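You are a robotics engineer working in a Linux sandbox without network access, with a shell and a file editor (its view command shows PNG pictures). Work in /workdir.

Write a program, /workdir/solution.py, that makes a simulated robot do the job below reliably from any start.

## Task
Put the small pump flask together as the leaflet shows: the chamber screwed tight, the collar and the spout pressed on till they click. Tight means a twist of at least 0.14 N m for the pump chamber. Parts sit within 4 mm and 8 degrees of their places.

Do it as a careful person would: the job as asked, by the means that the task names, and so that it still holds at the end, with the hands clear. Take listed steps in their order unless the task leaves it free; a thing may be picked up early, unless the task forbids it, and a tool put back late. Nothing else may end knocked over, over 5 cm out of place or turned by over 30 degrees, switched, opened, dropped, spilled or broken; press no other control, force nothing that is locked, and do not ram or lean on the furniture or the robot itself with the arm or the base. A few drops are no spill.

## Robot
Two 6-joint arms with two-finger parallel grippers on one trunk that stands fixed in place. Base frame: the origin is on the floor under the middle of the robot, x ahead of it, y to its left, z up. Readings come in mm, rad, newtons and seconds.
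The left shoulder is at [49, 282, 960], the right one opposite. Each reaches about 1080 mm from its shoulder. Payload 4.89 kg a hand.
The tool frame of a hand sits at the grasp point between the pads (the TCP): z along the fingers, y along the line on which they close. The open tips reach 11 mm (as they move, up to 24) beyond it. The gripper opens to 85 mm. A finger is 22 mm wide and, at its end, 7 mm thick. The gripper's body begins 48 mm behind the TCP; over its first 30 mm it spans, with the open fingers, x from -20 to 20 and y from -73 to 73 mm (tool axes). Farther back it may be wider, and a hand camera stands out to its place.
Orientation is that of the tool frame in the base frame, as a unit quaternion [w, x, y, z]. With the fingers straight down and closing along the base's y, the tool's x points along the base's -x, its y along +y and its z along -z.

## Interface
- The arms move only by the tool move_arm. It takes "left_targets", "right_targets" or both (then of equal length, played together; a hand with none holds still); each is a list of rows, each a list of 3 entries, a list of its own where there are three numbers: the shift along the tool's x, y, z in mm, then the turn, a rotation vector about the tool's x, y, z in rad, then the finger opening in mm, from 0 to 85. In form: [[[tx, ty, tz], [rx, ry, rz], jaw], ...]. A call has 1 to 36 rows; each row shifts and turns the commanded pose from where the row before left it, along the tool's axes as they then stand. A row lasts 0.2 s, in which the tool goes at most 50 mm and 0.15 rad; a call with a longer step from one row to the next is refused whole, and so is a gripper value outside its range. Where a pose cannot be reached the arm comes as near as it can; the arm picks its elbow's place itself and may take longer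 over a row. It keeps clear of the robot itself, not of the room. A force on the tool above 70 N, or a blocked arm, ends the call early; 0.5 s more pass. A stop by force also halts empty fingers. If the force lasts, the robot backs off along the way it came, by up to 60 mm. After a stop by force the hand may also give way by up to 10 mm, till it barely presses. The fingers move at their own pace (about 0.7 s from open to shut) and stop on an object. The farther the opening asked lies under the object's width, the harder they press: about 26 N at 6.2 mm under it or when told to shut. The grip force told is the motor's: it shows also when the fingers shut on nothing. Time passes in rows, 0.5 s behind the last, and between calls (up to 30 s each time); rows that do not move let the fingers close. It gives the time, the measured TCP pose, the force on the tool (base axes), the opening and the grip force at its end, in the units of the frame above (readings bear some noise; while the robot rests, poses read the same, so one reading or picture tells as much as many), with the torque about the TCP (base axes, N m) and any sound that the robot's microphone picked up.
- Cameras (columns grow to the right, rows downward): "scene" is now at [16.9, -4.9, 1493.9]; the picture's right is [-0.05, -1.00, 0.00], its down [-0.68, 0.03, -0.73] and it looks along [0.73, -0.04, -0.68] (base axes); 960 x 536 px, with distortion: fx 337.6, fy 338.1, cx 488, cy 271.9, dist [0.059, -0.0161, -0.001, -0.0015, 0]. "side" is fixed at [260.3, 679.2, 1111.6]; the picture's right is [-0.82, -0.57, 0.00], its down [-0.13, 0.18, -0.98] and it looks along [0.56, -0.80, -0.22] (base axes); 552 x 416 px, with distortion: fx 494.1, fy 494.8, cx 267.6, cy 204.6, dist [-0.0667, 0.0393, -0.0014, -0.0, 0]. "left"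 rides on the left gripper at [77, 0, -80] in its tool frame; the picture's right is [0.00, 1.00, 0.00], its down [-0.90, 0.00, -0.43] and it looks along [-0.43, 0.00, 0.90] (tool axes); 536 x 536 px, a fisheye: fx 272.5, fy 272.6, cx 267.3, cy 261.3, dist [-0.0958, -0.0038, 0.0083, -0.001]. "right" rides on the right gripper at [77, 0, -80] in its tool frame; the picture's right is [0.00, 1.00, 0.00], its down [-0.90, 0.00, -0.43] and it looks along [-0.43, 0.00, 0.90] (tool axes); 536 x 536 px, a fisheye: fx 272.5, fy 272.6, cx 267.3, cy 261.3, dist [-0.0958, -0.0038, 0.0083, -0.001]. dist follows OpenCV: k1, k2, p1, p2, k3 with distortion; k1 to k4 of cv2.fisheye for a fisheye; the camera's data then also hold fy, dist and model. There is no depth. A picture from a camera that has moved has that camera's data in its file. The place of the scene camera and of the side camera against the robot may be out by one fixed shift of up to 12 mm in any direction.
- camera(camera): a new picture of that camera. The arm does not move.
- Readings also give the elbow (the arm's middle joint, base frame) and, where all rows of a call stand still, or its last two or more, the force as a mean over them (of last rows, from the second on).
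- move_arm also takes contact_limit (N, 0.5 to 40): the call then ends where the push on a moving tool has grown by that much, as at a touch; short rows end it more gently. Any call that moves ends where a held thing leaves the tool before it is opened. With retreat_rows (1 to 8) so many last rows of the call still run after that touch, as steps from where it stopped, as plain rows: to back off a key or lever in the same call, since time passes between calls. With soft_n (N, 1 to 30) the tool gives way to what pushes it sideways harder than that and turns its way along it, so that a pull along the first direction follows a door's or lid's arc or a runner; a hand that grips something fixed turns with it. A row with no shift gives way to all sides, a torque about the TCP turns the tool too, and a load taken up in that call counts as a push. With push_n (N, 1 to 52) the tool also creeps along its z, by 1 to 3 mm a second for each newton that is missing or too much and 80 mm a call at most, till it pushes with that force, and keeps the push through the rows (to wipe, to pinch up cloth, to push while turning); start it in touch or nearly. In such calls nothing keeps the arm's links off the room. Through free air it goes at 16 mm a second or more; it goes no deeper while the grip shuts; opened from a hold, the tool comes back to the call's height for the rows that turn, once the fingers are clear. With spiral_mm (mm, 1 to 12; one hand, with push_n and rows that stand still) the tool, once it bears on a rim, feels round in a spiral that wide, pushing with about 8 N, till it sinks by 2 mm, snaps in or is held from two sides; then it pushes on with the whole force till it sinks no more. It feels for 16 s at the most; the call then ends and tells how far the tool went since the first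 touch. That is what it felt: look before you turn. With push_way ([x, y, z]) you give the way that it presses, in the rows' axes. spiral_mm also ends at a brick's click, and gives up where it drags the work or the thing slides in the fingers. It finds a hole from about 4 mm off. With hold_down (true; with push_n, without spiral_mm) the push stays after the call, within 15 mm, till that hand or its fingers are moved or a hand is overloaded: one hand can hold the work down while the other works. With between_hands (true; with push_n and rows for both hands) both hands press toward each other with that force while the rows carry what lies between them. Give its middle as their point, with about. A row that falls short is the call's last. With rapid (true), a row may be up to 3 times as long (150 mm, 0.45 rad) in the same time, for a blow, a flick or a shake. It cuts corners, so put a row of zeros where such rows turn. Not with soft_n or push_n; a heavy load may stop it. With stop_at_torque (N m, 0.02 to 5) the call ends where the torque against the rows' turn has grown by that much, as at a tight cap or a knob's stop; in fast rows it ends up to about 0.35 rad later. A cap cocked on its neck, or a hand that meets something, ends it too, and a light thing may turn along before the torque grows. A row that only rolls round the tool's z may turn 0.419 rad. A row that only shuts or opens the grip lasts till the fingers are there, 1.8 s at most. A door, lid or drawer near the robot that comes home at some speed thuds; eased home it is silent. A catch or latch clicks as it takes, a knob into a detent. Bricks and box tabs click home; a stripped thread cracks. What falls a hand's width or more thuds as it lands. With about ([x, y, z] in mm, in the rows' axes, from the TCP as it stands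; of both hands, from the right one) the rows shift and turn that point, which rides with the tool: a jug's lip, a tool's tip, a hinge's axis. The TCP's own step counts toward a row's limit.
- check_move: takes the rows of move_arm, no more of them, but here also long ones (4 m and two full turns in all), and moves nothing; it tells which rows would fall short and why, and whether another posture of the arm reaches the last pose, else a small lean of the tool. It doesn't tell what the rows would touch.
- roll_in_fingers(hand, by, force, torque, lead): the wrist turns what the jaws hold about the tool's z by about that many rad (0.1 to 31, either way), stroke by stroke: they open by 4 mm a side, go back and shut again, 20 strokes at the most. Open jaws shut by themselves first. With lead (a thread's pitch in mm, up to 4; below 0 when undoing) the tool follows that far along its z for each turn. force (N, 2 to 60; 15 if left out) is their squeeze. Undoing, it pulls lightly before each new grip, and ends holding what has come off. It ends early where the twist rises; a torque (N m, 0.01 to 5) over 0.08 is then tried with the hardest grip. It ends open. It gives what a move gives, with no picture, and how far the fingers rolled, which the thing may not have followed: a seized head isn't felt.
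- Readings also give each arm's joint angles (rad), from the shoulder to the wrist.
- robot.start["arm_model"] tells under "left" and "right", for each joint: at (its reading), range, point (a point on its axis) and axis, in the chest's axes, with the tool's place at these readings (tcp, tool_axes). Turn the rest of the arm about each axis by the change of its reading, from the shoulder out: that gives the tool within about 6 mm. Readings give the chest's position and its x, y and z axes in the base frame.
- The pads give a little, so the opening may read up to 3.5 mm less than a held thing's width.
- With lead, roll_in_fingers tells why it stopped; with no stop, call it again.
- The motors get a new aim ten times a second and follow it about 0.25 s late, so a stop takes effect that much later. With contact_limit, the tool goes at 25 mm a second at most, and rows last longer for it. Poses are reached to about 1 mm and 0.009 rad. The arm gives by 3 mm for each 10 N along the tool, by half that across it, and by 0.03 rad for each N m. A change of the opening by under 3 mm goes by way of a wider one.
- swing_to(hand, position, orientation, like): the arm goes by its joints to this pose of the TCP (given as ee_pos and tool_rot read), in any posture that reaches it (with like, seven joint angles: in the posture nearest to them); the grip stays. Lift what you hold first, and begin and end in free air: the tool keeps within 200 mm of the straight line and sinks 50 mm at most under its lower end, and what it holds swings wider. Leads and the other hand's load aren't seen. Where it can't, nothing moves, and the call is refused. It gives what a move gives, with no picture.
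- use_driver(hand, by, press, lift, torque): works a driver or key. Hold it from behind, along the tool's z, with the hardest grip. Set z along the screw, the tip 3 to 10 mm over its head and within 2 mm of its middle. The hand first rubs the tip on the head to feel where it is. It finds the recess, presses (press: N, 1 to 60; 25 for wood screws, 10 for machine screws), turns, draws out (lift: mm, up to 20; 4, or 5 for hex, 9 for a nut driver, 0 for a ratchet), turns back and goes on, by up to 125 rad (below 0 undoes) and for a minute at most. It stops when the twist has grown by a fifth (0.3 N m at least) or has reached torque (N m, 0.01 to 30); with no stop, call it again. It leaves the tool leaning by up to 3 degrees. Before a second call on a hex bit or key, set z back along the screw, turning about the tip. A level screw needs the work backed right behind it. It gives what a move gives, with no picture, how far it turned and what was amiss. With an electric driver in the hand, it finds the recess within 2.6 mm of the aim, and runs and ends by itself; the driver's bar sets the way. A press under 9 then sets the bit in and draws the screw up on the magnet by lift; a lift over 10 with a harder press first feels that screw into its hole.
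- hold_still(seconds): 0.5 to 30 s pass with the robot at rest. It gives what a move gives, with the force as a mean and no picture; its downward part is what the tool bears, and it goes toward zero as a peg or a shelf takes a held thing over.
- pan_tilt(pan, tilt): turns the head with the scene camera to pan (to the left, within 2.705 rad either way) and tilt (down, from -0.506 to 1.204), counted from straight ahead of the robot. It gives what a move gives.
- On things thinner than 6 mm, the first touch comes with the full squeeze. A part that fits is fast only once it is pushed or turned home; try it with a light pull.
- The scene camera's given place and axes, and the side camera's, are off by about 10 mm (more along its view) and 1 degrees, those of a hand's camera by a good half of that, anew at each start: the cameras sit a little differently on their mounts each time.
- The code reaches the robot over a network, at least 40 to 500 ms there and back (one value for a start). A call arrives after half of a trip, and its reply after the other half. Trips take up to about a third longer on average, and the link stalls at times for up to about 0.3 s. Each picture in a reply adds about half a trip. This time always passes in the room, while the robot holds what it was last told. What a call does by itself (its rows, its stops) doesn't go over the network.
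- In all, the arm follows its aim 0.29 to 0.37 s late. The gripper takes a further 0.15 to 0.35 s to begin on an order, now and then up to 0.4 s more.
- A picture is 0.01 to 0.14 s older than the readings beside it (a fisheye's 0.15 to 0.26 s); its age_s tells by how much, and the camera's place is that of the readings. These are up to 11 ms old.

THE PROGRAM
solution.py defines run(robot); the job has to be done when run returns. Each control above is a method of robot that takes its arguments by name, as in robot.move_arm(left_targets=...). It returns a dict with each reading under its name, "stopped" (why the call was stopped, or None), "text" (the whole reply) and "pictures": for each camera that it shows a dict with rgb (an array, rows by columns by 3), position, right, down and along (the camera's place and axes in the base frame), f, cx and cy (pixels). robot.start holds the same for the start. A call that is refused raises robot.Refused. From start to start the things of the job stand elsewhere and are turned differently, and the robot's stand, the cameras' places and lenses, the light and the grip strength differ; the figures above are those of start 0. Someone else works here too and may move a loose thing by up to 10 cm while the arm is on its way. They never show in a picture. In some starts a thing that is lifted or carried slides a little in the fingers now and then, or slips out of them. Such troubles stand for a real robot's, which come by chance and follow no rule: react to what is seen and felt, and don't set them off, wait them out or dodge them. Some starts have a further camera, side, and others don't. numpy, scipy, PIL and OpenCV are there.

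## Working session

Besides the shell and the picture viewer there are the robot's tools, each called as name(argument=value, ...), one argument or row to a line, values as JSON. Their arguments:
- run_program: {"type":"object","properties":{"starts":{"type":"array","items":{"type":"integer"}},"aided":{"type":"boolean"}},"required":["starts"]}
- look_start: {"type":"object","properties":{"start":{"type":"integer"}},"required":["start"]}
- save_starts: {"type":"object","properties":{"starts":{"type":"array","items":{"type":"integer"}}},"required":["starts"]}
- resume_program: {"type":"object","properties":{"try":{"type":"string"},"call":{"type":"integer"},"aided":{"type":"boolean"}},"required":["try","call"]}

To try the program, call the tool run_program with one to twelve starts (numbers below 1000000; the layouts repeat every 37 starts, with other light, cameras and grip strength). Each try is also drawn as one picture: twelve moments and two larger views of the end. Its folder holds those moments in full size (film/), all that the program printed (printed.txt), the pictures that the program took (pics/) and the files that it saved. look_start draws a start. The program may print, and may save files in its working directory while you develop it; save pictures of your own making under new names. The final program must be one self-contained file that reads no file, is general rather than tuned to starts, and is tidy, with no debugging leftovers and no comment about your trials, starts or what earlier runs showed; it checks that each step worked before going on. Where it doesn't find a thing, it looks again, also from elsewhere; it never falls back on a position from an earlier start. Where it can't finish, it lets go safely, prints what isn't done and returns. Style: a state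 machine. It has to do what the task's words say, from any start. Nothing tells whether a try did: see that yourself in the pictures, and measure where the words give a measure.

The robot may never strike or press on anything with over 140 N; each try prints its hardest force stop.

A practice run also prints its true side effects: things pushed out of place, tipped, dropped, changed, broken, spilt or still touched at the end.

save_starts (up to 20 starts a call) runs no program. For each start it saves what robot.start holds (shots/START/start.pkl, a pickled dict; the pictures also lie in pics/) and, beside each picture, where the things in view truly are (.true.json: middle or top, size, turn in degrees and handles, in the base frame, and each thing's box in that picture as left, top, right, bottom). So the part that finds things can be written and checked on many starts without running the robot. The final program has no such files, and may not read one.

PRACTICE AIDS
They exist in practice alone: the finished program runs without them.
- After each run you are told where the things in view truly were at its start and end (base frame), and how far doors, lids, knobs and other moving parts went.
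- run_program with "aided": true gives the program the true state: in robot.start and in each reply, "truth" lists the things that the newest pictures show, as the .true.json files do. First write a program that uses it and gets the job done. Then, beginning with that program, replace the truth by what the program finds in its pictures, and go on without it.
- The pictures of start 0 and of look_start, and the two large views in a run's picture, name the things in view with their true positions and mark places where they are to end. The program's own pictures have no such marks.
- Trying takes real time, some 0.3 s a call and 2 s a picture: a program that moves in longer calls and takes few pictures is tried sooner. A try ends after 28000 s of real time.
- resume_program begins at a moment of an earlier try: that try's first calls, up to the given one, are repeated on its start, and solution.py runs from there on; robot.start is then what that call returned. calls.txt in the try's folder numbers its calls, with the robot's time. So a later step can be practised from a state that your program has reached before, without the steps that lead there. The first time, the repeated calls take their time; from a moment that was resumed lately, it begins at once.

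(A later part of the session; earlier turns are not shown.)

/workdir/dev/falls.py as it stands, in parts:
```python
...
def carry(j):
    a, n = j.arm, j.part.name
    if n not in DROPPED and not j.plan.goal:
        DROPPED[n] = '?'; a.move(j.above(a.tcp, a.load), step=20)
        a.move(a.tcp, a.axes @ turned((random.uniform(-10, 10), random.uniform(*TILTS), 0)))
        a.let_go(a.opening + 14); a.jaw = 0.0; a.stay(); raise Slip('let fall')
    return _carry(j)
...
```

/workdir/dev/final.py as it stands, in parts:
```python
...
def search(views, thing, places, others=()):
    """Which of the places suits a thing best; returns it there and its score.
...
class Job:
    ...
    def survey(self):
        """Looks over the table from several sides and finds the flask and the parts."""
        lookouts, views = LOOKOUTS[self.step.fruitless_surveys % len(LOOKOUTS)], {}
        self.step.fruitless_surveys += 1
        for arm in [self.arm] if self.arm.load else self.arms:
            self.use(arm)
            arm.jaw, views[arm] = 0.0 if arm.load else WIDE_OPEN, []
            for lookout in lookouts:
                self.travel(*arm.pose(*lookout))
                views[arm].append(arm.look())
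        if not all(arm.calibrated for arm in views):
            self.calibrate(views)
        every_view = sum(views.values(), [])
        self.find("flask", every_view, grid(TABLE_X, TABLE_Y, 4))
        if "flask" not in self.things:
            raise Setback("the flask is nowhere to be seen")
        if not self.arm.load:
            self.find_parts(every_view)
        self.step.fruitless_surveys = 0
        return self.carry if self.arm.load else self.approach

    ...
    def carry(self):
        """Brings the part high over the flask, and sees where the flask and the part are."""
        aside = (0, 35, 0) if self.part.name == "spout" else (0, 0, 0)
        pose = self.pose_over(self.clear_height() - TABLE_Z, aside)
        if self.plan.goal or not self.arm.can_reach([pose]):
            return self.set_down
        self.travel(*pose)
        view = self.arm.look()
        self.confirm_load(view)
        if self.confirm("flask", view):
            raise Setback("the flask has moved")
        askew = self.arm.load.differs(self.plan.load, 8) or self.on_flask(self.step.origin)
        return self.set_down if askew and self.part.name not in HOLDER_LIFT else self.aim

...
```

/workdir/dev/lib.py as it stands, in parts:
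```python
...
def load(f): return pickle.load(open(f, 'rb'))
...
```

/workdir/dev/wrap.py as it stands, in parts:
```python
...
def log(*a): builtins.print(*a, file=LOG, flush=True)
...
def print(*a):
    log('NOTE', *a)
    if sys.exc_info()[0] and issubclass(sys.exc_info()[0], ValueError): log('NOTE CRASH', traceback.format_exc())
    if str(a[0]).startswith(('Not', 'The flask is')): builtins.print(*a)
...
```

run_program(
  starts=[0,1,2,3,4,5,6,7,8,9,10,11],
  aided=true,
)

```text
start 0: the program ran to its end; ended at 2077 s after 684 calls; force stops 0; side effects: none; picture: runs/021_start0/film.png
truly, at the start (base frame, mm): small pump flask middle [844.0, -4.0, 817.0], turned -101.0 degrees; neck gasket middle [710.0, 123.0, 747.0], turned -116.0 degrees; short siphon middle [855.0, 241.0, 827.0], turned -97.0 degrees; air valve middle [774.0, 205.0, 756.0], turned -95.0 degrees; pump spring middle [679.0, -138.0, 757.0], turned -105.0 degrees; pump bellows middle [796.0, -146.0, 760.0], turned -105.0 degrees; red plunger middle [719.0, -222.0, 752.0], turned -112.0 degrees; pump chamber middle [866.0, 147.0, 764.0], turned -83.0 degrees; top collar middle [906.0, -231.0, 751.0], turned -118.0 degrees; flask spout middle [716.0, -47.0, 751.0], turned -168.0 degrees; wooden valve holder middle [774.0, 205.0, 748.0], turned -95.0 degrees; wooden siphon holder middle [855.0, 241.0, 770.0], turned -97.0 degrees; new seal middle [780.0, 440.0, 744.0], turned 180.0 degrees; black thumb nut middle [745.0, 530.0, 747.0], turned 180.0 degrees; brass ring nut middle [920.0, 380.0, 746.0], turned 180.0 degrees; flask leaflet middle [1026.0, 114.0, 883.0], turned -87.0 degrees
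truly, at the end (base frame, mm): small pump flask middle [844.0, -4.0, 817.0], turned -101.0 degrees; neck gasket middle [710.0, 123.0, 747.0], turned -116.0 degrees; short siphon middle [855.0, 241.0, 827.0], turned -97.0 degrees; air valve middle [788.0, 252.0, 750.0], turned 5.0 degrees; pump spring middle [660.0, -217.0, 752.0], turned 179.0 degrees; pump bellows middle [796.0, -146.0, 760.0], turned -105.0 degrees; red plunger middle [718.0, -222.0, 752.0], turned -112.0 degrees; pump chamber middle [856.0, 149.0, 764.0], turned -81.0 degrees; top collar middle [766.0, -253.0, 751.0], turned -54.0 degrees; flask spout middle [717.0, -51.0, 750.0], turned -80.0 degrees; new seal middle [780.0, 440.0, 744.0], turned 180.0 degrees; wooden valve holder middle [774.0, 207.0, 748.0], turned -95.0 degrees; black thumb nut middle [745.0, 530.0, 747.0], turned 180.0 degrees; wooden siphon holder middle [855.0, 241.0, 770.0], turned -97.0 degrees
chamber OK 1 ([757.0, 154.0, 764.0], 0)
spring GAVEUP 7 ([660.0, -217.0, 752.0], 90)
collar GAVEUP 7 ([766.0, -253.0, 751.0], 180)
spout BAD tilt 90 err [  7.5 -19.2   1.5] 1 ([761.0, -82.0, 750.0], 90)
valve GAVEUP 7 ([788.0, 252.0, 750.0], 180)
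The flask is together.

start 1: the program ran to its end; ended at 1665 s after 777 calls; force stops 0; side effects: none; picture: runs/021_start1/film.png
truly, at the start (base frame, mm): small pump flask middle [873.0, -5.0, 817.0], turned -99.0 degrees; neck gasket middle [745.0, 95.0, 747.0], turned -123.0 degrees; short siphon middle [867.0, 223.0, 827.0], turned -84.0 degrees; air valve middle [693.0, 185.0, 756.0], turned -84.0 degrees; pump spring middle [712.0, -88.0, 757.0], turned -61.0 degrees; pump bellows middle [807.0, -150.0, 760.0], turned -89.0 degrees; red plunger middle [736.0, -224.0, 752.0], turned -88.0 degrees; pump chamber middle [832.0, 137.0, 764.0], turned -93.0 degrees; top collar middle [897.0, -198.0, 751.0], turned -54.0 degrees; flask spout middle [703.0, 9.0, 751.0], turned -151.0 degrees; wooden valve holder middle [693.0, 185.0, 748.0], turned -84.0 degrees
truly, at the end (base frame, mm): small pump flask middle [878.0, -1.0, 817.0], turned -113.0 degrees; neck gasket middle [885.0, 16.0, 891.0], turned -161.0 degrees; short siphon middle [886.0, 16.0, 843.0], turned -97.0 degrees; air valve middle [886.0, 16.0, 916.0], turned -127.0 degrees; pump spring middle [885.0, 17.0, 924.0], turned -51.0 degrees; pump bellows middle [885.0, 16.0, 926.0], turned -71.0 degrees; red plunger middle [885.0, 16.0, 954.0], turned -66.0 degrees; pump chamber middle [885.0, 16.0, 907.0], turned 80.0 degrees; top collar middle [885.0, 16.0, 943.0], turned -31.0 degrees; flask spout middle [703.0, 9.0, 751.0], turned -151.0 degrees; wooden valve holder middle [692.0, 186.0, 748.0], turned -84.0 degrees; new seal middle [780.0, 440.0, 744.0], turned 180.0 degrees; black thumb nut middle [745.0, 530.0, 747.0], turned 180.0 degrees; wooden siphon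 holder middle [867.0, 223.0, 770.0], turned -84.0 degrees; brass ring nut middle [920.0, 380.0, 746.0], turned 180.0 degrees
Not fitted: collar, spout

start 2: the program ran to its end; ended at 1239 s after 432 calls; force stops 0; side effects: pf gasket on the floor; pf bellows on the floor; picture: runs/021_start2/film.png
truly, at the start (base frame, mm): small pump flask middle [819.0, -9.0, 817.0], turned -79.0 degrees; neck gasket middle [707.0, 100.0, 747.0], turned -98.0 degrees; short siphon middle [840.0, 269.0, 827.0], turned -88.0 degrees; air valve middle [743.0, 235.0, 756.0], turned -87.0 degrees; pump spring middle [818.0, -229.0, 757.0], turned -72.0 degrees; pump bellows middle [836.0, -156.0, 760.0], turned -100.0 degrees; red plunger middle [729.0, -225.0, 752.0], turned -75.0 degrees; pump chamber middle [851.0, 166.0, 764.0], turned -124.0 degrees; top collar middle [948.0, -175.0, 751.0], turned -94.0 degrees; flask spout middle [707.0, 23.0, 751.0], turned -159.0 degrees; wooden valve holder middle [743.0, 235.0, 748.0], turned -87.0 degrees
truly, at the end (base frame, mm): small pump flask middle [819.0, -9.0, 817.0], turned -79.0 degrees; neck gasket middle [396.0, 366.0, 7.0], turned -146.0 degrees; short siphon middle [840.0, 269.0, 827.0], turned -88.0 degrees; air valve middle [743.0, 235.0, 756.0], turned -104.0 degrees; pump spring middle [818.0, -229.0, 757.0], turned -72.0 degrees; pump bellows middle [794.0, -1552.0, 25.0], turned 60.0 degrees; red plunger middle [729.0, -226.0, 752.0], turned -57.0 degrees; pump chamber middle [851.0, 166.0, 764.0], turned -124.0 degrees; top collar middle [926.0, -197.0, 769.0], turned -50.0 degrees; flask spout middle [734.0, 6.0, 751.0], turned -134.0 degrees; wooden valve holder middle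 [744.0, 236.0, 748.0], turned -88.0 degrees; new seal middle [780.0, 440.0, 744.0], turned 180.0 degrees; wooden siphon holder middle [840.0, 269.0, 770.0], turned -88.0 degrees; black thumb nut middle [745.0, 530.0, 747.0], turned 180.0 degrees
gasket NOTFOUND 3 ([396.0, 366.0, 7.0], 0)
bellows NOTFOUND 3 ([794.0, -1552.0, 25.0], 90)
plunger OK 1 ([736.0, -179.0, 752.0], 0)
collar GAVEUP 7 ([926.0, -197.0, 769.0], 90)
valve OK 1 ([744.0, 235.0, 756.0], 0)
The flask is together.

start 3: the program ran to its end; ended at 563 s after 253 calls; force stops 0; side effects: none; picture: runs/021_start3/film.png
truly, at the start (base frame, mm): small pump flask middle [815.0, -12.0, 817.0], turned -97.0 degrees; neck gasket middle [764.0, 109.0, 747.0], turned -89.0 degrees; short siphon middle [875.0, 263.0, 827.0], turned -65.0 degrees; air valve middle [749.0, 207.0, 756.0], turned -106.0 degrees; pump spring middle [695.0, -94.0, 757.0], turned -60.0 degrees; pump bellows middle [854.0, -132.0, 760.0], turned -93.0 degrees; red plunger middle [700.0, -227.0, 752.0], turned -92.0 degrees; pump chamber middle [904.0, 154.0, 764.0], turned -76.0 degrees; top collar middle [875.0, -208.0, 751.0], turned -92.0 degrees; flask spout middle [698.0, 5.0, 751.0], turned -153.0 degrees; wooden valve holder middle [749.0, 207.0, 748.0], turned -106.0 degrees
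truly, at the end (base frame, mm): small pump flask middle [815.0, -12.0, 817.0], turned -96.0 degrees; neck gasket middle [818.0, 6.0, 891.0], turned -99.0 degrees; short siphon middle [818.0, 6.0, 843.0], turned -83.0 degrees; air valve middle [749.0, 207.0, 756.0], turned -106.0 degrees; pump spring middle [695.0, -94.0, 757.0], turned -60.0 degrees; pump bellows middle [854.0, -132.0, 760.0], turned -93.0 degrees; red plunger middle [700.0, -227.0, 752.0], turned -92.0 degrees; pump chamber middle [817.0, 6.0, 907.0], turned 94.0 degrees; top collar middle [875.0, -208.0, 751.0], turned -92.0 degrees; flask spout middle [698.0, 5.0, 751.0], turned -153.0 degrees; wooden valve holder middle [749.0, 207.0, 748.0], turned -106.0 degrees; new seal middle [780.0, 440.0, 744.0], turned 180.0 degrees; black thumb nut middle [745.0, 530.0, 747.0], turned 180.0 degrees; wooden siphon holder middle [875.0, 263.0, 770.0], turned -65.0 degrees; brass ring nut middle [920.0, 380.0, 746.0], turned 180.0 degrees
Not fitted: chamber, valve, spring, bellows, plunger, collar, spout

start 4: the program ran to its end; ended at 2104 s after 911 calls; force stops 0; side effects: pf spring on the floor; picture: runs/021_start4/film.png
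truly, at the start (base frame, mm): small pump flask middle [869.0, -2.0, 817.0], turned -88.0 degrees; neck gasket middle [743.0, 55.0, 747.0], turned -75.0 degrees; short siphon middle [840.0, 227.0, 827.0], turned -82.0 degrees; air valve middle [728.0, 245.0, 756.0], turned -100.0 degrees; pump spring middle [743.0, -126.0, 757.0], turned -60.0 degrees; pump bellows middle [811.0, -139.0, 760.0], turned -81.0 degrees; red plunger middle [705.0, -206.0, 752.0], turned -125.0 degrees; pump chamber middle [871.0, 129.0, 764.0], turned -112.0 degrees; top collar middle [920.0, -200.0, 751.0], turned -108.0 degrees; flask spout middle [695.0, -25.0, 751.0], turned -172.0 degrees; wooden valve holder middle [728.0, 245.0, 748.0], turned -100.0 degrees
truly, at the end (base frame, mm): small pump flask middle [869.0, -2.0, 817.0], turned -88.0 degrees; neck gasket middle [743.0, 55.0, 747.0], turned -69.0 degrees; short siphon middle [840.0, 227.0, 827.0], turned -82.0 degrees; air valve middle [654.0, 251.0, 749.0], turned -65.0 degrees; pump spring middle [712.0, 25.0, 12.0], turned 147.0 degrees; pump bellows middle [811.0, -139.0, 760.0], turned -81.0 degrees; red plunger middle [705.0, -206.0, 752.0], turned -125.0 degrees; pump chamber middle [908.0, 259.0, 764.0], turned 82.0 degrees; top collar middle [920.0, -200.0, 751.0], turned -108.0 degrees; flask spout middle [695.0, -25.0, 751.0], turned -172.0 degrees; wooden valve holder middle [728.0, 245.0, 748.0], turned -100.0 degrees; new seal middle [780.0, 440.0, 744.0], turned 180.0 degrees; black thumb nut middle [745.0, 530.0, 747.0], turned 180.0 degrees; wooden siphon holder middle [840.0, 227.0, 770.0], turned -82.0 degrees
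gasket OK 3 ([773.0, 231.0, 747.0], 0)
chamber GAVEUP 7 ([908.0, 259.0, 764.0], 180)
spring GAVEUP 7 ([765.0, 184.0, 752.0], 90)
spout GAVEUP 7 None
valve OK 3 ([742.0, 190.0, 747.0], 90)
The flask is together.

start 5: the simulator could not run this start; take another

start 6: the program ran to its end; ended at 2218 s after 1303 calls; force stops 0; side effects: pf spring on the floor; pf bellows on the floor; pf button on the floor; picture: runs/021_start6/film.png
truly, at the start (base frame, mm): small pump flask middle [868.0, 3.0, 817.0], turned -85.0 degrees; neck gasket middle [744.0, 107.0, 747.0], turned -66.0 degrees; short siphon middle [878.0, 261.0, 827.0], turned -105.0 degrees; air valve middle [782.0, 201.0, 756.0], turned -111.0 degrees; pump spring middle [695.0, -157.0, 757.0], turned -80.0 degrees; pump bellows middle [809.0, -141.0, 760.0], turned -83.0 degrees; red plunger middle [736.0, -242.0, 752.0], turned -106.0 degrees; pump chamber middle [873.0, 163.0, 764.0], turned -110.0 degrees; top collar middle [907.0, -133.0, 751.0], turned -86.0 degrees; flask spout middle [717.0, -44.0, 751.0], turned -141.0 degrees; wooden valve holder middle [782.0, 201.0, 748.0], turned -111.0 degrees; new seal middle [780.0, 440.0, 744.0], turned 180.0 degrees; wooden siphon holder middle [878.0, 261.0, 770.0], turned -105.0 degrees; black thumb nut middle [745.0, 530.0, 747.0], turned 180.0 degrees; brass ring nut middle [920.0, 380.0, 746.0], turned 180.0 degrees
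truly, at the end (base frame, mm): small pump flask middle [868.0, 3.0, 817.0], turned -85.0 degrees; neck gasket middle [744.0, 107.0, 747.0], turned -66.0 degrees; short siphon middle [878.0, 262.0, 827.0], turned -105.0 degrees; air valve middle [700.0, 219.0, 747.0], turned -46.0 degrees; pump spring middle [325.0, 147.0, 12.0], turned -79.0 degrees; pump bellows middle [491.0, -279.0, 20.0], turned -75.0 degrees; red plunger middle [31.0, 562.0, 12.0], turned -171.0 degrees; pump chamber middle [874.0, 162.0, 764.0], turned -10.0 degrees; top collar middle [907.0, -133.0, 751.0], turned -86.0 degrees; flask spout middle [717.0, -44.0, 751.0], turned -141.0 degrees; new seal middle [780.0, 440.0, 744.0], turned 180.0 degrees; wooden valve holder middle [782.0, 201.0, 748.0], turned -111.0 degrees; black thumb nut middle [745.0, 530.0, 747.0], turned 180.0 degrees; wooden siphon holder middle [878.0, 262.0, 770.0], turned -105.0 degrees; brass ring nut middle [920.0, 380.0, 746.0], turned 180.0 degrees
chamber OK 4 ([941.0, 164.0, 769.0], 90)
spring GAVEUP 7 ([422.0, -334.0, 12.0], 90)
bellows GAVEUP 7 ([491.0, -279.0, 20.0], 0)
plunger NOTFOUND 3 ([31.0, 562.0, 12.0], 180)
valve GAVEUP 7 ([775.0, 147.0, 750.0], 180)
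The flask is together.

start 7: the program ran to its end; ended at 2227 s after 1287 calls; force stops 0; side effects: pf valve on the floor; picture: runs/021_start7/film.png
truly, at the start (base frame, mm): small pump flask middle [899.0, -6.0, 817.0], turned -101.0 degrees; neck gasket middle [718.0, 8.0, 747.0], turned -108.0 degrees; short siphon middle [895.0, 232.0, 827.0], turned -102.0 degrees; air valve middle [712.0, 250.0, 756.0], turned -102.0 degrees; pump spring middle [729.0, -109.0, 757.0], turned -97.0 degrees; pump bellows middle [847.0, -149.0, 760.0], turned -73.0 degrees; red plunger middle [769.0, -209.0, 752.0], turned -71.0 degrees; pump chamber middle [899.0, 130.0, 764.0], turned -84.0 degrees; top collar middle [938.0, -197.0, 751.0], turned -85.0 degrees; flask spout middle [782.0, -12.0, 751.0], turned -168.0 degrees; wooden valve holder middle [712.0, 250.0, 748.0], turned -102.0 degrees
truly, at the end (base frame, mm): 
gasket NOTFOUND 4 ([66.0, -163.0, 53.0], 180)
spring GAVEUP 7 ([748.0, -124.0, 752.0], 90)
bellows BAD tilt 0 err [ 66.2  80.2 180.3] 1 ([832.0, -131.0, 760.0], 0)
valve GAVEUP 7 ([453.0, 3.0, 7.0], 90)
siphon GAVEUP 7 ([959.0, 100.0, 754.0], 82)
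The flask is together.

start 8: the program ran to its end; ended at 1124 s after 423 calls; force stops 0; side effects: none; picture: runs/021_start8/film.png
truly, at the start (base frame, mm): small pump flask middle [860.0, -2.0, 817.0], turned -80.0 degrees; neck gasket middle [707.0, 95.0, 747.0], turned -101.0 degrees; short siphon middle [886.0, 278.0, 827.0], turned -108.0 degrees; air valve middle [736.0, 220.0, 756.0], turned -76.0 degrees; pump spring middle [746.0, -53.0, 757.0], turned -90.0 degrees; pump bellows middle [826.0, -153.0, 760.0], turned -80.0 degrees; red plunger middle [736.0, -214.0, 752.0], turned -119.0 degrees; pump chamber middle [862.0, 141.0, 764.0], turned -116.0 degrees; top collar middle [923.0, -173.0, 751.0], turned -104.0 degrees; flask spout middle [694.0, -65.0, 751.0], turned 172.0 degrees; wooden valve holder middle [736.0, 220.0, 748.0], turned -76.0 degrees; new seal middle [780.0, 440.0, 744.0], turned 180.0 degrees; wooden siphon holder middle [886.0, 278.0, 770.0], turned -108.0 degrees; black thumb nut middle [745.0, 530.0, 747.0], turned 180.0 degrees
truly, at the end (base frame, mm): small pump flask middle [860.0, -2.0, 817.0], turned -80.0 degrees; neck gasket middle [707.0, 95.0, 747.0], turned -101.0 degrees; short siphon middle [843.0, 219.0, 781.0], turned 3.0 degrees; air valve middle [736.0, 220.0, 756.0], turned -76.0 degrees; pump spring middle [746.0, -53.0, 757.0], turned -28.0 degrees; pump bellows middle [824.0, -156.0, 760.0], turned -93.0 degrees; red plunger middle [1028.0, -159.0, 752.0], turned 25.0 degrees; pump chamber middle [865.0, 142.0, 764.0], turned 77.0 degrees; top collar middle [924.0, -172.0, 751.0], turned -104.0 degrees; flask spout middle [691.0, -64.0, 751.0], turned 174.0 degrees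; wooden valve holder middle [736.0, 220.0, 748.0], turned -76.0 degrees; new seal middle [780.0, 440.0, 744.0], turned 180.0 degrees; black thumb nut middle [745.0, 530.0, 747.0], turned 180.0 degrees; wooden siphon holder middle [886.0, 278.0, 770.0], turned -108.0 degrees
chamber BAD tilt 180 err [-2.   1.5  0.4] 4 ([863.0, 145.0, 769.0], 90)
spring OK 2 ([718.0, -56.0, 757.0], 0)
bellows OK 1 ([854.0, -94.0, 760.0], 0)
plunger NOTFOUND 3 ([1028.0, -159.0, 752.0], 0)
siphon GAVEUP 7 ([843.0, 219.0, 781.0], 111)
The flask is together.

start 9: the program ran to its end; ended at 2567 s after 1249 calls; force stops 0; side effects: pf chamber on the floor; pf button on the floor; picture: runs/021_start9/film.png
truly, at the start (base frame, mm): small pump flask middle [882.0, -6.0, 817.0], turned -94.0 degrees; neck gasket middle [725.0, 75.0, 747.0], turned -109.0 degrees; short siphon middle [832.0, 247.0, 827.0], turned -74.0 degrees; air valve middle [682.0, 199.0, 756.0], turned -88.0 degrees; pump spring middle [729.0, -106.0, 757.0], turned -107.0 degrees; pump bellows middle [788.0, -128.0, 760.0], turned -99.0 degrees; red plunger middle [749.0, -212.0, 752.0], turned -81.0 degrees; pump chamber middle [818.0, 130.0, 764.0], turned -95.0 degrees; top collar middle [918.0, -193.0, 751.0], turned -122.0 degrees; flask spout middle [717.0, -28.0, 751.0], turned -153.0 degrees; wooden valve holder middle [682.0, 199.0, 748.0], turned -88.0 degrees; wooden siphon holder middle [832.0, 247.0, 770.0], turned -74.0 degrees; new seal middle [780.0, 440.0, 744.0], turned 180.0 degrees
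truly, at the end (base frame, mm): small pump flask middle [882.0, -6.0, 817.0], turned -94.0 degrees; neck gasket middle [725.0, 74.0, 747.0], turned -108.0 degrees; short siphon middle [950.0, 245.0, 813.0], turned -86.0 degrees; air valve middle [694.0, 83.0, 747.0], turned 139.0 degrees; pump spring middle [671.0, -116.0, 752.0], turned -81.0 degrees; pump bellows middle [788.0, -128.0, 760.0], turned -99.0 degrees; red plunger middle [307.0, -836.0, 12.0], turned 38.0 degrees; pump chamber middle [199.0, -844.0, 29.0], turned 143.0 degrees; top collar middle [918.0, -193.0, 751.0], turned -122.0 degrees; flask spout middle [717.0, -28.0, 751.0], turned -153.0 degrees; wooden valve holder middle [682.0, 207.0, 748.0], turned -91.0 degrees; new seal middle [780.0, 440.0, 744.0], turned 180.0 degrees; wooden siphon holder middle [832.0, 247.0, 770.0], turned -74.0 degrees; black thumb nut middle [745.0, 530.0, 747.0], turned 180.0 degrees
chamber NOTFOUND 3 ([236.0, -867.0, 28.0], 90)
spring GAVEUP 7 ([682.0, -113.0, 752.0], 90)
plunger NOTFOUND 3 ([307.0, -836.0, 12.0], 180)
valve GAVEUP 7 ([694.0, 83.0, 747.0], 90)
siphon GAVEUP 7 ([950.0, 245.0, 813.0], 180)
The flask is together.

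start 10: the program ran to its end; ended at 1522 s after 840 calls; force stops 0; side effects: none; picture: runs/021_start10/film.png
truly, at the start (base frame, mm): small pump flask middle [843.0, -8.0, 817.0], turned -87.0 degrees; neck gasket middle [723.0, 119.0, 747.0], turned -120.0 degrees; short siphon middle [834.0, 253.0, 827.0], turned -122.0 degrees; air valve middle [740.0, 208.0, 756.0], turned -124.0 degrees; pump spring middle [710.0, -151.0, 757.0], turned -91.0 degrees; pump bellows middle [793.0, -135.0, 760.0], turned -99.0 degrees; red plunger middle [769.0, -234.0, 752.0], turned -119.0 degrees; pump chamber middle [863.0, 129.0, 764.0], turned -106.0 degrees; top collar middle [860.0, -225.0, 751.0], turned -88.0 degrees; flask spout middle [716.0, -16.0, 751.0], turned -153.0 degrees; wooden valve holder middle [740.0, 208.0, 748.0], turned -124.0 degrees
truly, at the end (base frame, mm): small pump flask middle [843.0, -8.0, 817.0], turned -87.0 degrees; neck gasket middle [723.0, 119.0, 747.0], turned -120.0 degrees; short siphon middle [883.0, 146.0, 753.0], turned -152.0 degrees; air valve middle [740.0, 208.0, 756.0], turned -124.0 degrees; pump spring middle [711.0, -152.0, 757.0], turned -78.0 degrees; pump bellows middle [794.0, -136.0, 760.0], turned 48.0 degrees; red plunger middle [770.0, -235.0, 752.0], turned -66.0 degrees; pump chamber middle [786.0, 135.0, 768.0], turned 63.0 degrees; top collar middle [860.0, -225.0, 751.0], turned -88.0 degrees; flask spout middle [716.0, -16.0, 751.0], turned -153.0 degrees; wooden valve holder middle [740.0, 208.0, 748.0], turned -124.0 degrees; new seal middle [780.0, 440.0, 744.0], turned 180.0 degrees; wooden siphon holder middle [834.0, 253.0, 770.0], turned -122.0 degrees; black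 thumb nut middle [745.0, 530.0, 747.0], turned 180.0 degrees
chamber GAVEUP 7 ([871.0, 148.0, 769.0], 90)
spring OK 1 ([714.0, -144.0, 757.0], 0)
bellows BAD tilt 180 err [-0.3  0.7 -0.3] 1 ([798.0, -89.0, 760.0], 180)
plunger OK 1 ([692.0, -226.0, 752.0], 0)
siphon GAVEUP 7 ([822.0, 176.0, 753.0], 82)
The flask is together.

start 11: the program ran to its end; ended at 2092 s after 659 calls; force stops 0; side effects: pf gasket on the floor; pf button on the floor; picture: runs/021_start11/film.png
truly, at the start (base frame, mm): small pump flask middle [823.0, -9.0, 817.0], turned -81.0 degrees; neck gasket middle [705.0, 126.0, 747.0], turned -70.0 degrees; short siphon middle [848.0, 259.0, 827.0], turned -67.0 degrees; air valve middle [762.0, 200.0, 756.0], turned -78.0 degrees; pump spring middle [720.0, -64.0, 757.0], turned -71.0 degrees; pump bellows middle [805.0, -143.0, 760.0], turned -74.0 degrees; red plunger middle [704.0, -202.0, 752.0], turned -88.0 degrees; pump chamber middle [848.0, 147.0, 764.0], turned -73.0 degrees; top collar middle [860.0, -223.0, 751.0], turned -102.0 degrees; flask spout middle [692.0, 39.0, 751.0], turned -168.0 degrees; wooden valve holder middle [762.0, 200.0, 748.0], turned -78.0 degrees
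truly, at the end (base frame, mm): small pump flask middle [825.0, -9.0, 817.0], turned -79.0 degrees; neck gasket middle [913.0, 309.0, 7.0], turned -101.0 degrees; short siphon middle [848.0, 259.0, 827.0], turned -67.0 degrees; air valve middle [764.0, 201.0, 756.0], turned -80.0 degrees; pump spring middle [848.0, -88.0, 752.0], turned -142.0 degrees; pump bellows middle [805.0, -143.0, 760.0], turned -148.0 degrees; red plunger middle [-232.0, -109.0, 22.0], turned -16.0 degrees; pump chamber middle [848.0, 147.0, 764.0], turned -73.0 degrees; top collar middle [860.0, -223.0, 751.0], turned -102.0 degrees; flask spout middle [707.0, 200.0, 751.0], turned 140.0 degrees; wooden valve holder middle [764.0, 201.0, 748.0], turned -81.0 degrees; new seal middle [780.0, 440.0, 744.0], turned 180.0 degrees; black thumb nut middle [745.0, 530.0, 747.0], turned 180.0 degrees; wooden siphon holder middle [848.0, 259.0, 770.0], turned -67.0 degrees
gasket NOTFOUND 3 ([913.0, 309.0, 7.0], 180)
spring GAVEUP 7 ([848.0, -88.0, 752.0], 90)
bellows BAD tilt 180 err [-0.9  0.5  0.4] 2 ([788.0, -107.0, 765.0], 90)
plunger NOTFOUND 3 ([-232.0, -109.0, 22.0], 105)
spout GAVEUP 7 ([707.0, 200.0, 751.0], 180)
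The flask is together.
```

```bash
cd /workdir && cat > dev/story.py <<'E'
import sys,re
# story.py run part [max]
run,part=sys.argv[1:3]; mx=int(sys.argv[3]) if len(sys.argv)>3 else 30
on=False; out=[]; st=''; seeks=[]
for l in open(f'runs/{run}/log.txt'):
    l=l.rstrip()
    if l.startswith('=='):
        a=l.split(); st=a[1]; on=len(a)>3 and a[2]==part; call=a[-1]; seeks=[]
    if not on: continue
    sq=lambda s: re.sub(r'\[ ','[',re.sub(r' +',' ',s)).strip()
    if l.startswith('     seek '+part): seeks.append(sq(l[11+len(part):]))
    elif l.startswith('   plan'): out.append(sq(l))
    elif l.startswith('   ->'):
        m=re.search(part+r' (err \[[^\]]*\]( y-?\d+)?( tilt \d+)?)',l)
        if st in('survey','approach','descend','grasp','carry','set_down') and (seeks or m): out.append(f' {st}{call} '+' | '.join(seeks[-3:])+' => '+(sq(m.group(1)) if m else ''))
    elif l.startswith('NOTE') and 'MOVED' not in l or l.startswith('RESULT'): out.append(sq(l))
    elif l.startswith('  #') and st=='grasp' and ' 3r  ' in l: out.append('  grip w'+l.split(' w ')[1][:5])
    elif 'check' in l and l.startswith('  #') and 'pic' not in l:
        if out and out[-1].startswith('  short'): out[-1]+='.'
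        else: out.append('  short .')
k=[i for i,o in enumerate(out) if 'let fall' in o or 'forced' in o]
print('\n'.join(o[:210] for o in out[(k[0]+1 if k else 0):][:mx]))
E
for a in "0 spring" "0 collar" "2 collar"; do set -- $a; echo "--- $a"; python dev/story.py 021_start$1 $2 16; done
```

```text
--- 0 spring
NOTE spring: it is not on the flask
 survey@95 0.21 [663.6 -211.1 740. ] y0 | 0.25 [660.5 -198.8 751.8] y-90 axis [-0. -1. 0.] => err [0.5 18.2 16.8] tilt 90
plan right [660.5 -244.4 765.1] y-90 p-55 cost 92
 approach@112 0.37 [662. -197.5 751.8] y-94 axis [-0.1 -1. 0. ] | 0.29 [660.5 -240.8 740. ] y0 => err [2. 19.5 16.8] tilt 90
 descend@116 0.34 [658.7 -174. 751.8] y-86 axis [0.1 -1. 0. ] | 0.26 [658. -216.3 740. ] y-0 => err [-1.3 43. 16.8] tilt 90
NOTE spring: it has moved
 survey@119 0.19 [718.6 -79.8 740. ] y0 | 0.24 [660.7 -199.3 751.8] y-91 axis [-0. -1. 0.] => err [0.7 17.7 16.8] tilt 90
plan right [660.1 -245.9 763.4] y-91 p-62 cost 177
 approach@137 0.00 [630. -234.2 751.8] y-103 axis [-0.2 -1. 0. ] | 0.00 [630.5 -247.3 740. ] y0 => 
NOTE spring: the spring is not where it was
NOTE spring: it is not on the flask
 survey@144 0.19 [664.2 -216.3 740. ] y0 | 0.26 [660.7 -196.6 751.8] y-90 axis [-0. -1. 0.] => err [0.7 20.4 16.8] tilt 90
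plan right [660.5 -243.3 763.4] y-90 p-62 cost 184
 approach@161 0.00 [630. -231.6 751.8] y-102 axis [-0.2 -1. 0. ] | 0.00 [630.6 -244.6 740. ] y0 => 
NOTE spring: the spring is not where it was
NOTE spring: it is not on the flask
--- 0 collar
NOTE collar: it is not on the flask
 survey@261 0.32 [766.1 -252.7 740. ] y0 | 0.29 [627.3 130.8 769. ] y2 axis [1. 0. 0.] | 0.35 [766.2 -253.2 762.1] y180 axis [0. -0. -1.] => err [0.2 -0.2 22.1] tilt 180
plan right [771.6 -262.6 762.5] y-60 p-55 cost 48 goal [836.6 -228.8 769. ] y-76 [1. 0.2 0. ]
 approach@278 0.00 [735.8 -283.4 762.1] y180 axis [0. -0. -1.] | 0.00 [736.1 -283. 740. ] y-0 | 0.00 [770.4 -266.5 769. ] y8 axis [1. 0.1 0. ] => 
NOTE collar: the collar is not where it was
NOTE collar: it is not on the flask
 survey@285 0.33 [766.2 -252.7 740. ] y0 | 0.27 [626.2 167.4 769. ] y0 axis [1. 0. 0.] | 0.35 [766.3 -253.2 762.1] y180 axis [0. -0. -1.] => err [0.2 0.3 0. ] tilt 180
plan right [761.2 -251.2 766.3] y-17 p20 cost 35
 approach@302 0.43 [765.9 -252.7 740. ] y-0 | 0.30 [758.2 -248.8 769. ] y-108 axis [-0.3 -1. 0. ] | 0.44 [766. -253.1 762.1] y180 axis [0. -0. -1.] => err [-0.1 0.3 0. ] tilt 180
 descend@306 0.27 [765.9 -252.6 740. ] y0 | 0.26 [759.8 -254. 769. ] y171 axis [-1. 0.2 0. ] | 0.41 [767.3 -253.3 762.1] y180 axis [0. -0. -1.] => err [1.3 -0.3 22.1] tilt 180
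NOTE collar: it has moved
 survey@309 0.32 [766.1 -252.8 740. ] y-0 | 0.29 [627.2 132.3 769. ] y-0 axis [1. -0. 0.] | 0.34 [766.1 -253.2 762.1] y180 axis [0. -0. -1.] => err [0.1 0.2 0. ] tilt 180
plan right [768.6 -257.4 766.3] y-242 p20 cost 48
  short ........
plan right [784.9 -267.3 781.4] y13 p20 cost 200 goal [851.5 -204.5 769. ] y-77 [0.2 -1. 0. ]
plan right [816.5 -293.7 776.6] y-90 p-55 cost 48
--- 2 collar
NOTE collar: it is not on the flask
 survey@218 0.17 [905.1 359.1 740. ] y-0 | 0.23 [718.4 29.2 769. ] y-161 axis [-0.9 -0.3 0. ] | 0.15 [934. -204.4 762.1] y-180 axis [0. 0. -1.] => 
NOTE collar: it is nowhere on the table
NOTE collar: it is not on the flask
 survey@238 0.15 [932.4 -204.9 740. ] y0 | 0.29 [625.5 203.6 769. ] y-0 axis [1. -0. 0.] | 0.15 [930.7 -205.3 762.1] y-180 axis [0. 0. -1.] => err [-300.5 400.6 41. ] tilt 90
plan left [636.9 203.6 781.4] y-0 p20 cost 180 goal [716. 153.3 769. ] y-120 [-0.5 -0.9 0. ]
 approach@256 0.18 [597.8 214.4 769. ] y0 axis [1. 0. 0.] | 0.08 [624.6 219.1 740. ] y0 | 0.11 [625. 218.8 762.1] y-180 axis [0. 0. -1.] => 
NOTE collar: the collar is not where it was
NOTE collar: it is not on the flask
 survey@262 0.16 [931.5 -206.5 740. ] y0 | 0.29 [625.5 133.8 769. ] y0 axis [1. 0. 0.] | 0.17 [933.7 -207.3 762.1] y-180 axis [0. 0. -1.] => err [-300.5 330.8 41. ] tilt 90
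  short .
plan left [652.3 133.9 776.6] y0 p-55 cost 47
plan left [640.1 114.7 781.4] y-0 p20 cost 183 goal [716.1 153.3 769. ] y-120 [-0.5 -0.9 0. ]
 approach@280 0.17 [599.2 141.6 769. ] y2 axis [1. 0. 0.] | 0.08 [656. 109.4 740. ] y-0 | 0.07 [663.8 101.5 762.1] y180 axis [0. -0. -1.] => 
NOTE collar: the collar is not where it was
NOTE collar: it is not on the flask
```

```bash
cd /workdir && grep -h "left the tool" runs/021*/log.txt | cut -c1-110; for r in 013_start2 013_start4 017_start13 017_start18 017_start19; do python - $r <<'E'
import sys,glob,pickle
r=sys.argv[1]; n={'013_start2':'bellows','013_start4':'collar','017_start13':'collar','017_start18':'collar','017_start19':'spout'}[r]
seen=[]
for f in sorted(glob.glob(f'runs/{r}/*.pkl')):
    t=(pickle.load(open(f,'rb')).get('truth') or {}).get(n)
    if t and (not seen or seen[-1]!=(t['centre'],t['tilt'])): seen.append((t['centre'],t['tilt']))
print(r,n,seen[:1],seen[-2:] if len(seen)<6 else seen[1:7])
E
done; for a in "0 valve" "4 chamber" "9 spring" "9 valve"; do set -- $a; echo "--- $a"; python dev/story.py 021_start$1 $2 12; done
```

```text
  #93 [238] r 7r  [867.7, 9.7, 926.8] y28 p20 F [-1.  -1.   4.3] Tz -0.03 w 0.0 the held thing left the tool; 
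  #418 [756] l 17r  [705.9, 140.5, 965.9] y-168 p21 F [-0.1  0.2 -0. ] Tz -0.01 w 0.0 the held thing left the 
  #813 [1822] l 7r  [720.5, 247.6, 958.4] y-14 p20 F [ 0.5 -0.7  0.3] Tz 0.03 w 0.1 the held thing left the to
  #111 [361] r 7r  [720.4, -114.4, 972.1] y25 p20 F [ 0.8  0.  -0.2] Tz -0.01 w 0.1 the held thing left the to
013_start2 bellows [([836.0, -156.0, 760.0], 0)] [([835.0, -157.0, 760.0], 0), ([836.0, -158.0, 760.0], 0), ([817.0, 12.0, 1006.0], 0), ([817.0, 11.0, 966.0], 0), ([817.0, 12.0, 927.0], 0), ([817.0, 12.0, 926.0], 0)]
013_start4 collar [([920.0, -200.0, 751.0], 0)] [([936.0, -195.0, 751.0], 0), ([936.0, -194.0, 751.0], 0), ([871.0, 17.0, 1022.0], 0), ([872.0, 16.0, 982.0], 0), ([871.0, 17.0, 943.0], 0)]
017_start13 collar [([894.0, -229.0, 751.0], 0)] [([893.0, -228.0, 751.0], 0), ([895.0, -233.0, 751.0], 0), ([895.0, -232.0, 751.0], 0), ([866.0, 18.0, 1010.0], 0), ([867.0, 18.0, 983.0], 0), ([867.0, 18.0, 943.0], 0)]
017_start18 collar [([903.0, -231.0, 751.0], 0)] [([903.0, -232.0, 751.0], 0), ([916.0, -69.0, 768.0], 90)]
017_start19 spout [([703.0, -5.0, 751.0], 0)] [([703.0, -5.0, 751.0], 0), ([248.0, -607.0, 10.0], 90)]
--- 0 valve
NOTE valve: it is not on the flask
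 survey@521 0.31 [783.9 250. 747. ] y-0 | 0.33 [786.9 264.4 746.8] y-90 axis [0. -1. 0.] | 0.47 [788.6 252.7 759. ] y180 axis [0. -0. -1.] => err [0.6 0.7 19. ] tilt 180
  short ..
plan left [774.7 260.7 763.5] y-210 p-62 cost 91 goal [690.6 272.7 746.8] y77 [1. -0.2 -0. ]
 approach@539 0.00 [758.6 222.7 759. ] y180 axis [0. -0. -1.] | 0.00 [758.6 222.7 747. ] y0 | 0.00 [782.3 241.5 746.8] y128 axis [-0.6 0.8 0. ] => 
NOTE valve: the valve is not where it was
NOTE valve: it is not on the flask
 survey@548 0.31 [784. 250.1 747. ] y-0 | 0.33 [789.8 264.3 746.8] y-100 axis [-0.2 -1. 0. ] | 0.46 [788.7 252.5 759. ] y180 axis [0. -0. -1.] => err [0.7 0.5 19. ] tilt 180
  short ..
plan left [774.8 260.5 763.5] y-210 p-62 cost 94 goal [690.6 272.7 746.8] y77 [1. -0.2 -0. ]
 approach@566 0.00 [758.7 222.5 759. ] y180 axis [0. -0. -1.] | 0.00 [758.7 222.5 747. ] y0 | 0.00 [782.5 241.3 746.8] y128 axis [-0.6 0.8 0. ] => 
NOTE valve: the valve is not where it was
--- 4 chamber
NOTE chamber: the flask is not where it was
 survey@103 0.16 [907.6 259.1 740. ] y0 | 0.17 [908.3 -27.9 769.1] y36 axis [0.8 0.6 0. ] | 0.15 [908. 259.5 789. ] y-180 axis [0. 0. -1.] => 
NOTE chamber: it is nowhere on the table
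NOTE chamber: it is not on the flask
 survey@124 0.20 [907.7 259.8 740. ] y-0 | 0.33 [1005.7 280.6 769.1] y94 axis [-0.1 1. 0. ] | 0.19 [908. 259.5 789. ] y-180 axis [0. 0. -1.] => err [97.7 21.6 29.1] tilt 180
  short ................................................................................
 approach@142  => err [97.7 21.6 29.1] tilt 180
NOTE chamber: neither hand reaches it
 survey@224 0.17 [907.6 259.5 740. ] y0 | 0.19 [1016.8 293.8 769.1] y116 axis [-0.4 0.9 0. ] | 0.17 [908.2 259.7 789. ] y-180 axis [0. 0. -1.] => 
NOTE chamber: it is nowhere on the table
NOTE chamber: it is not on the flask
 survey@244 0.19 [907.6 259.8 740. ] y-0 | 0.34 [1005.8 280.9 769.1] y95 axis [-0.1 1. 0. ] | 0.19 [908. 259.7 789. ] y-180 axis [0. 0. -1.] => err [97.8 21.9 29.1] tilt 180
--- 9 spring
NOTE spring: it is not on the flask
 survey@99 0.17 [723.5 -58.4 740. ] y0 | 0.25 [701. -110.5 751.8] y-172 axis [-1. -0.1 0. ] => err [19. 2.5 16.8] tilt 90
plan right [654.8 -116.8 763.4] y-172 p-62 cost 39
 approach@116 0.43 [701.3 -110. 751.8] y-178 axis [-1. -0. 0.] | 0.32 [684.5 -116.7 740. ] y-0 => err [19.3 3. 16.8] tilt 90
 descend@120 0.42 [662. -115.4 751.8] y7 axis [1. 0.1 0. ] | 0.29 [677.3 -113.4 740. ] y0 => err [-20. -2.4 16.8] tilt 90
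NOTE spring: it has moved
 survey@123 0.16 [723.9 -59.9 740. ] y0 | 0.23 [975.3 -96.7 751.8] y-90 axis [-0. -1. 0.] => err [293.3 16.3 16.8] tilt 90
  short ................................................................................
 approach@141  => err [293.3 16.3 16.8] tilt 90
NOTE spring: neither hand reaches it
 survey@223 0.17 [957. -22.8 740. ] y-0 | 0.23 [701.5 -110.5 751.8] y-172 axis [-1. -0.1 0. ] => err [19.5 2.5 16.8] tilt 90
plan right [656.4 -116.5 765.1] y-172 p-55 cost 122
--- 9 valve
NOTE valve: it is not on the flask
 survey@487 0.33 [682.6 205.8 747. ] y-0 | 0.41 [682.8 68.7 746.8] y52 axis [0.6 0.8 0. ] | 0.46 [690.9 79.5 759. ] y-180 axis [0. 0. -1.] => err [-3.1 -3.5 20. ] tilt 90
plan left [674.9 79.5 763.5] y-180 p-62 cost 190 goal [691.1 184.5 746.8] y69 [0.9 -0.3 -0. ]
 approach@505 0.00 [660.9 49.5 759. ] y-180 axis [0. 0. -1.] | 0.00 [660.9 49.5 747. ] y0 | 0.00 [642.4 48. 746.8] y-12 axis [1. -0.2 0. ] => 
NOTE valve: the valve is not where it was
NOTE valve: it is not on the flask
 survey@511 0.32 [682.4 206. 747. ] y-0 | 0.41 [682.5 68.9 746.8] y51 axis [0.6 0.8 0. ] | 0.45 [691. 79.6 759. ] y-180 axis [0. 0. -1.] => err [-3. -3.4 20. ] tilt 90
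plan left [675. 79.6 763.5] y-180 p-62 cost 195 goal [691.1 184.5 746.8] y69 [0.9 -0.3 -0. ]
 approach@529 0.00 [661. 49.6 759. ] y-180 axis [0. 0. -1.] | 0.00 [661. 49.6 747. ] y0 | 0.00 [642.5 48. 746.8] y-12 axis [1. -0.2 0. ] => 
NOTE valve: the valve is not where it was
NOTE valve: it is not on the flask
 survey@535 0.31 [682.3 205.9 747. ] y-0 | 0.40 [700.3 90.3 746.8] y-130 axis [-0.6 -0.8 0. ] | 0.45 [690.6 79.3 759. ] y-180 axis [0. 0. -1.] => err [-3.4 -3.7 20. ] tilt 90
```

```bash
cd /workdir && python dev/story.py 021_start3 chamber 14; echo; sed -n '/NOTE chamber: forced/,$p' runs/021_start3/log.txt | grep -A7 "== grasp\|== insert" | cut -c1-150 | head -24; echo ---; python dev/story.py 021_start1 collar 12;  sed -n '/NOTE collar: forced/,$p' runs/021_start1/log.txt | grep -A4 "== insert" | cut -c1-200 | head -14; grep -c . runs/021_start1/log.txt; grep "NOTE" runs/021_start1/log.txt | grep -v MOVED | cut -c1-80 | uniq -c | head -20
```

```text
plan left [813.2 9.3 939.2] y-29 p20 cost 39
 approach@220 0.16 [815.4 8.2 891.9] y172 => 
NOTE chamber: the chamber is not where it was
NOTE chamber: it is not home
plan left [812.8 9.5 939.2] y-29 p20 cost 39
 approach@227 0.16 [821. 6. 891.9] y172 => 
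NOTE chamber: the chamber is not where it was
NOTE chamber: it is not home
plan left [812.7 9.2 939.2] y-29 p20 cost 39
 approach@234 0.21 [812.6 10.7 891.9] y172 => 
NOTE chamber: the chamber is not where it was
NOTE chamber: it is not home
plan left [812.7 9.4 939.2] y-29 p20 cost 39
 approach@241 0.23 [812.4 10.7 891.9] y172 => 

---
plan right [882.2 11. 959.8] y28 p20 cost 82
 approach@640 0.38 [885.9 12.9 933.5] y149 => err [-0.1 -0.1 1.5]
 descend@643 0.28 [885.8 12.5 933.5] y149 => err [-0.2 -0.5 1.5]
  grip w58.0
 grasp@645  => err [-0.8 -0.8 1.5]
NOTE collar: it is not home
plan right [880.6 11.9 959.8] y28 p20 cost 81
 approach@655 0.37 [884.4 13.6 933.5] y149 => err [-0.6 -0.4 1.5]
 descend@658 0.27 [884.1 13.5 933.5] y149 => err [-0.9 -0.5 1.5]
  grip w58.1
 grasp@660  => err [-1.1 -0.8 1.5]
NOTE collar: it is not home
== insert collar @649
  #650 [1316] r 9r contact [880.0, 9.9, 959.9] y28 p20 F [ 0.3 -1.3  0.7] Tz 0.01 w 58.0 the force on the tool changed by as much 
  #651 [1333] r 3r push_wa,push_n,spiral_ [878.1, 10.0, 960.2] y29 p21 F [-0.8 -0.3  7.9] Tz -0.03 w 58.0  {'the right tool went since the first touch': [-1.9, 0.2, 0.4]}
== release collar @651
  #652 [1335] r 3r  [878.3, 10.3, 960.3] y29 p21 F [0.3 0.3 0.1] Tz -0.01 w 66.5  
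--
== insert collar @664
  #665 [1356] r 9r contact [879.2, 10.8, 959.3] y28 p20 F [ 0.   0.  -0.2] Tz -0.02 w 58.1 the force on the tool changed by as much 
  #666 [1373] r 3r push_wa,push_n,spiral_ [877.4, 11.2, 959.7] y29 p21 F [-0.8 -0.3  7.9] Tz -0.05 w 58.1  {'the right tool went since the first touch': [-1.7, 0.3, 0.4]}
== release collar @666
  #667 [1375] r 3r  [877.6, 11.4, 959.7] y29 p21 F [0.3 0.4 0.2] Tz 0.01 w 66.7  
--
== insert collar @679
  #680 [1396] r 9r contact [878.7, 12.0, 960.2] y28 p20 F [0.3 0.6 0.9] Tz -0.02 w 58.0 the force on the tool changed by as much 
1347
      1 NOTE gasket: the fingers did not get hold of it
      1 NOTE gasket: forced: not home
      1 NOTE gasket: the fingers did not get hold of it
      1 NOTE gasket: it slipped out of the fingers
      1 NOTE siphon: the flask has moved
      1 NOTE siphon: forced: not home
      1 NOTE chamber: forced: not home
      1 NOTE valve: forced: not home
      7 NOTE valve: the hand met something on its way
      1 NOTE spring: forced: not home
      1 NOTE bellows: forced: not home
      1 NOTE plunger: forced: not home
      1 NOTE collar: forced: not home
      9 NOTE collar: it is not home
      1 NOTE Not fitted: collar, spout
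```

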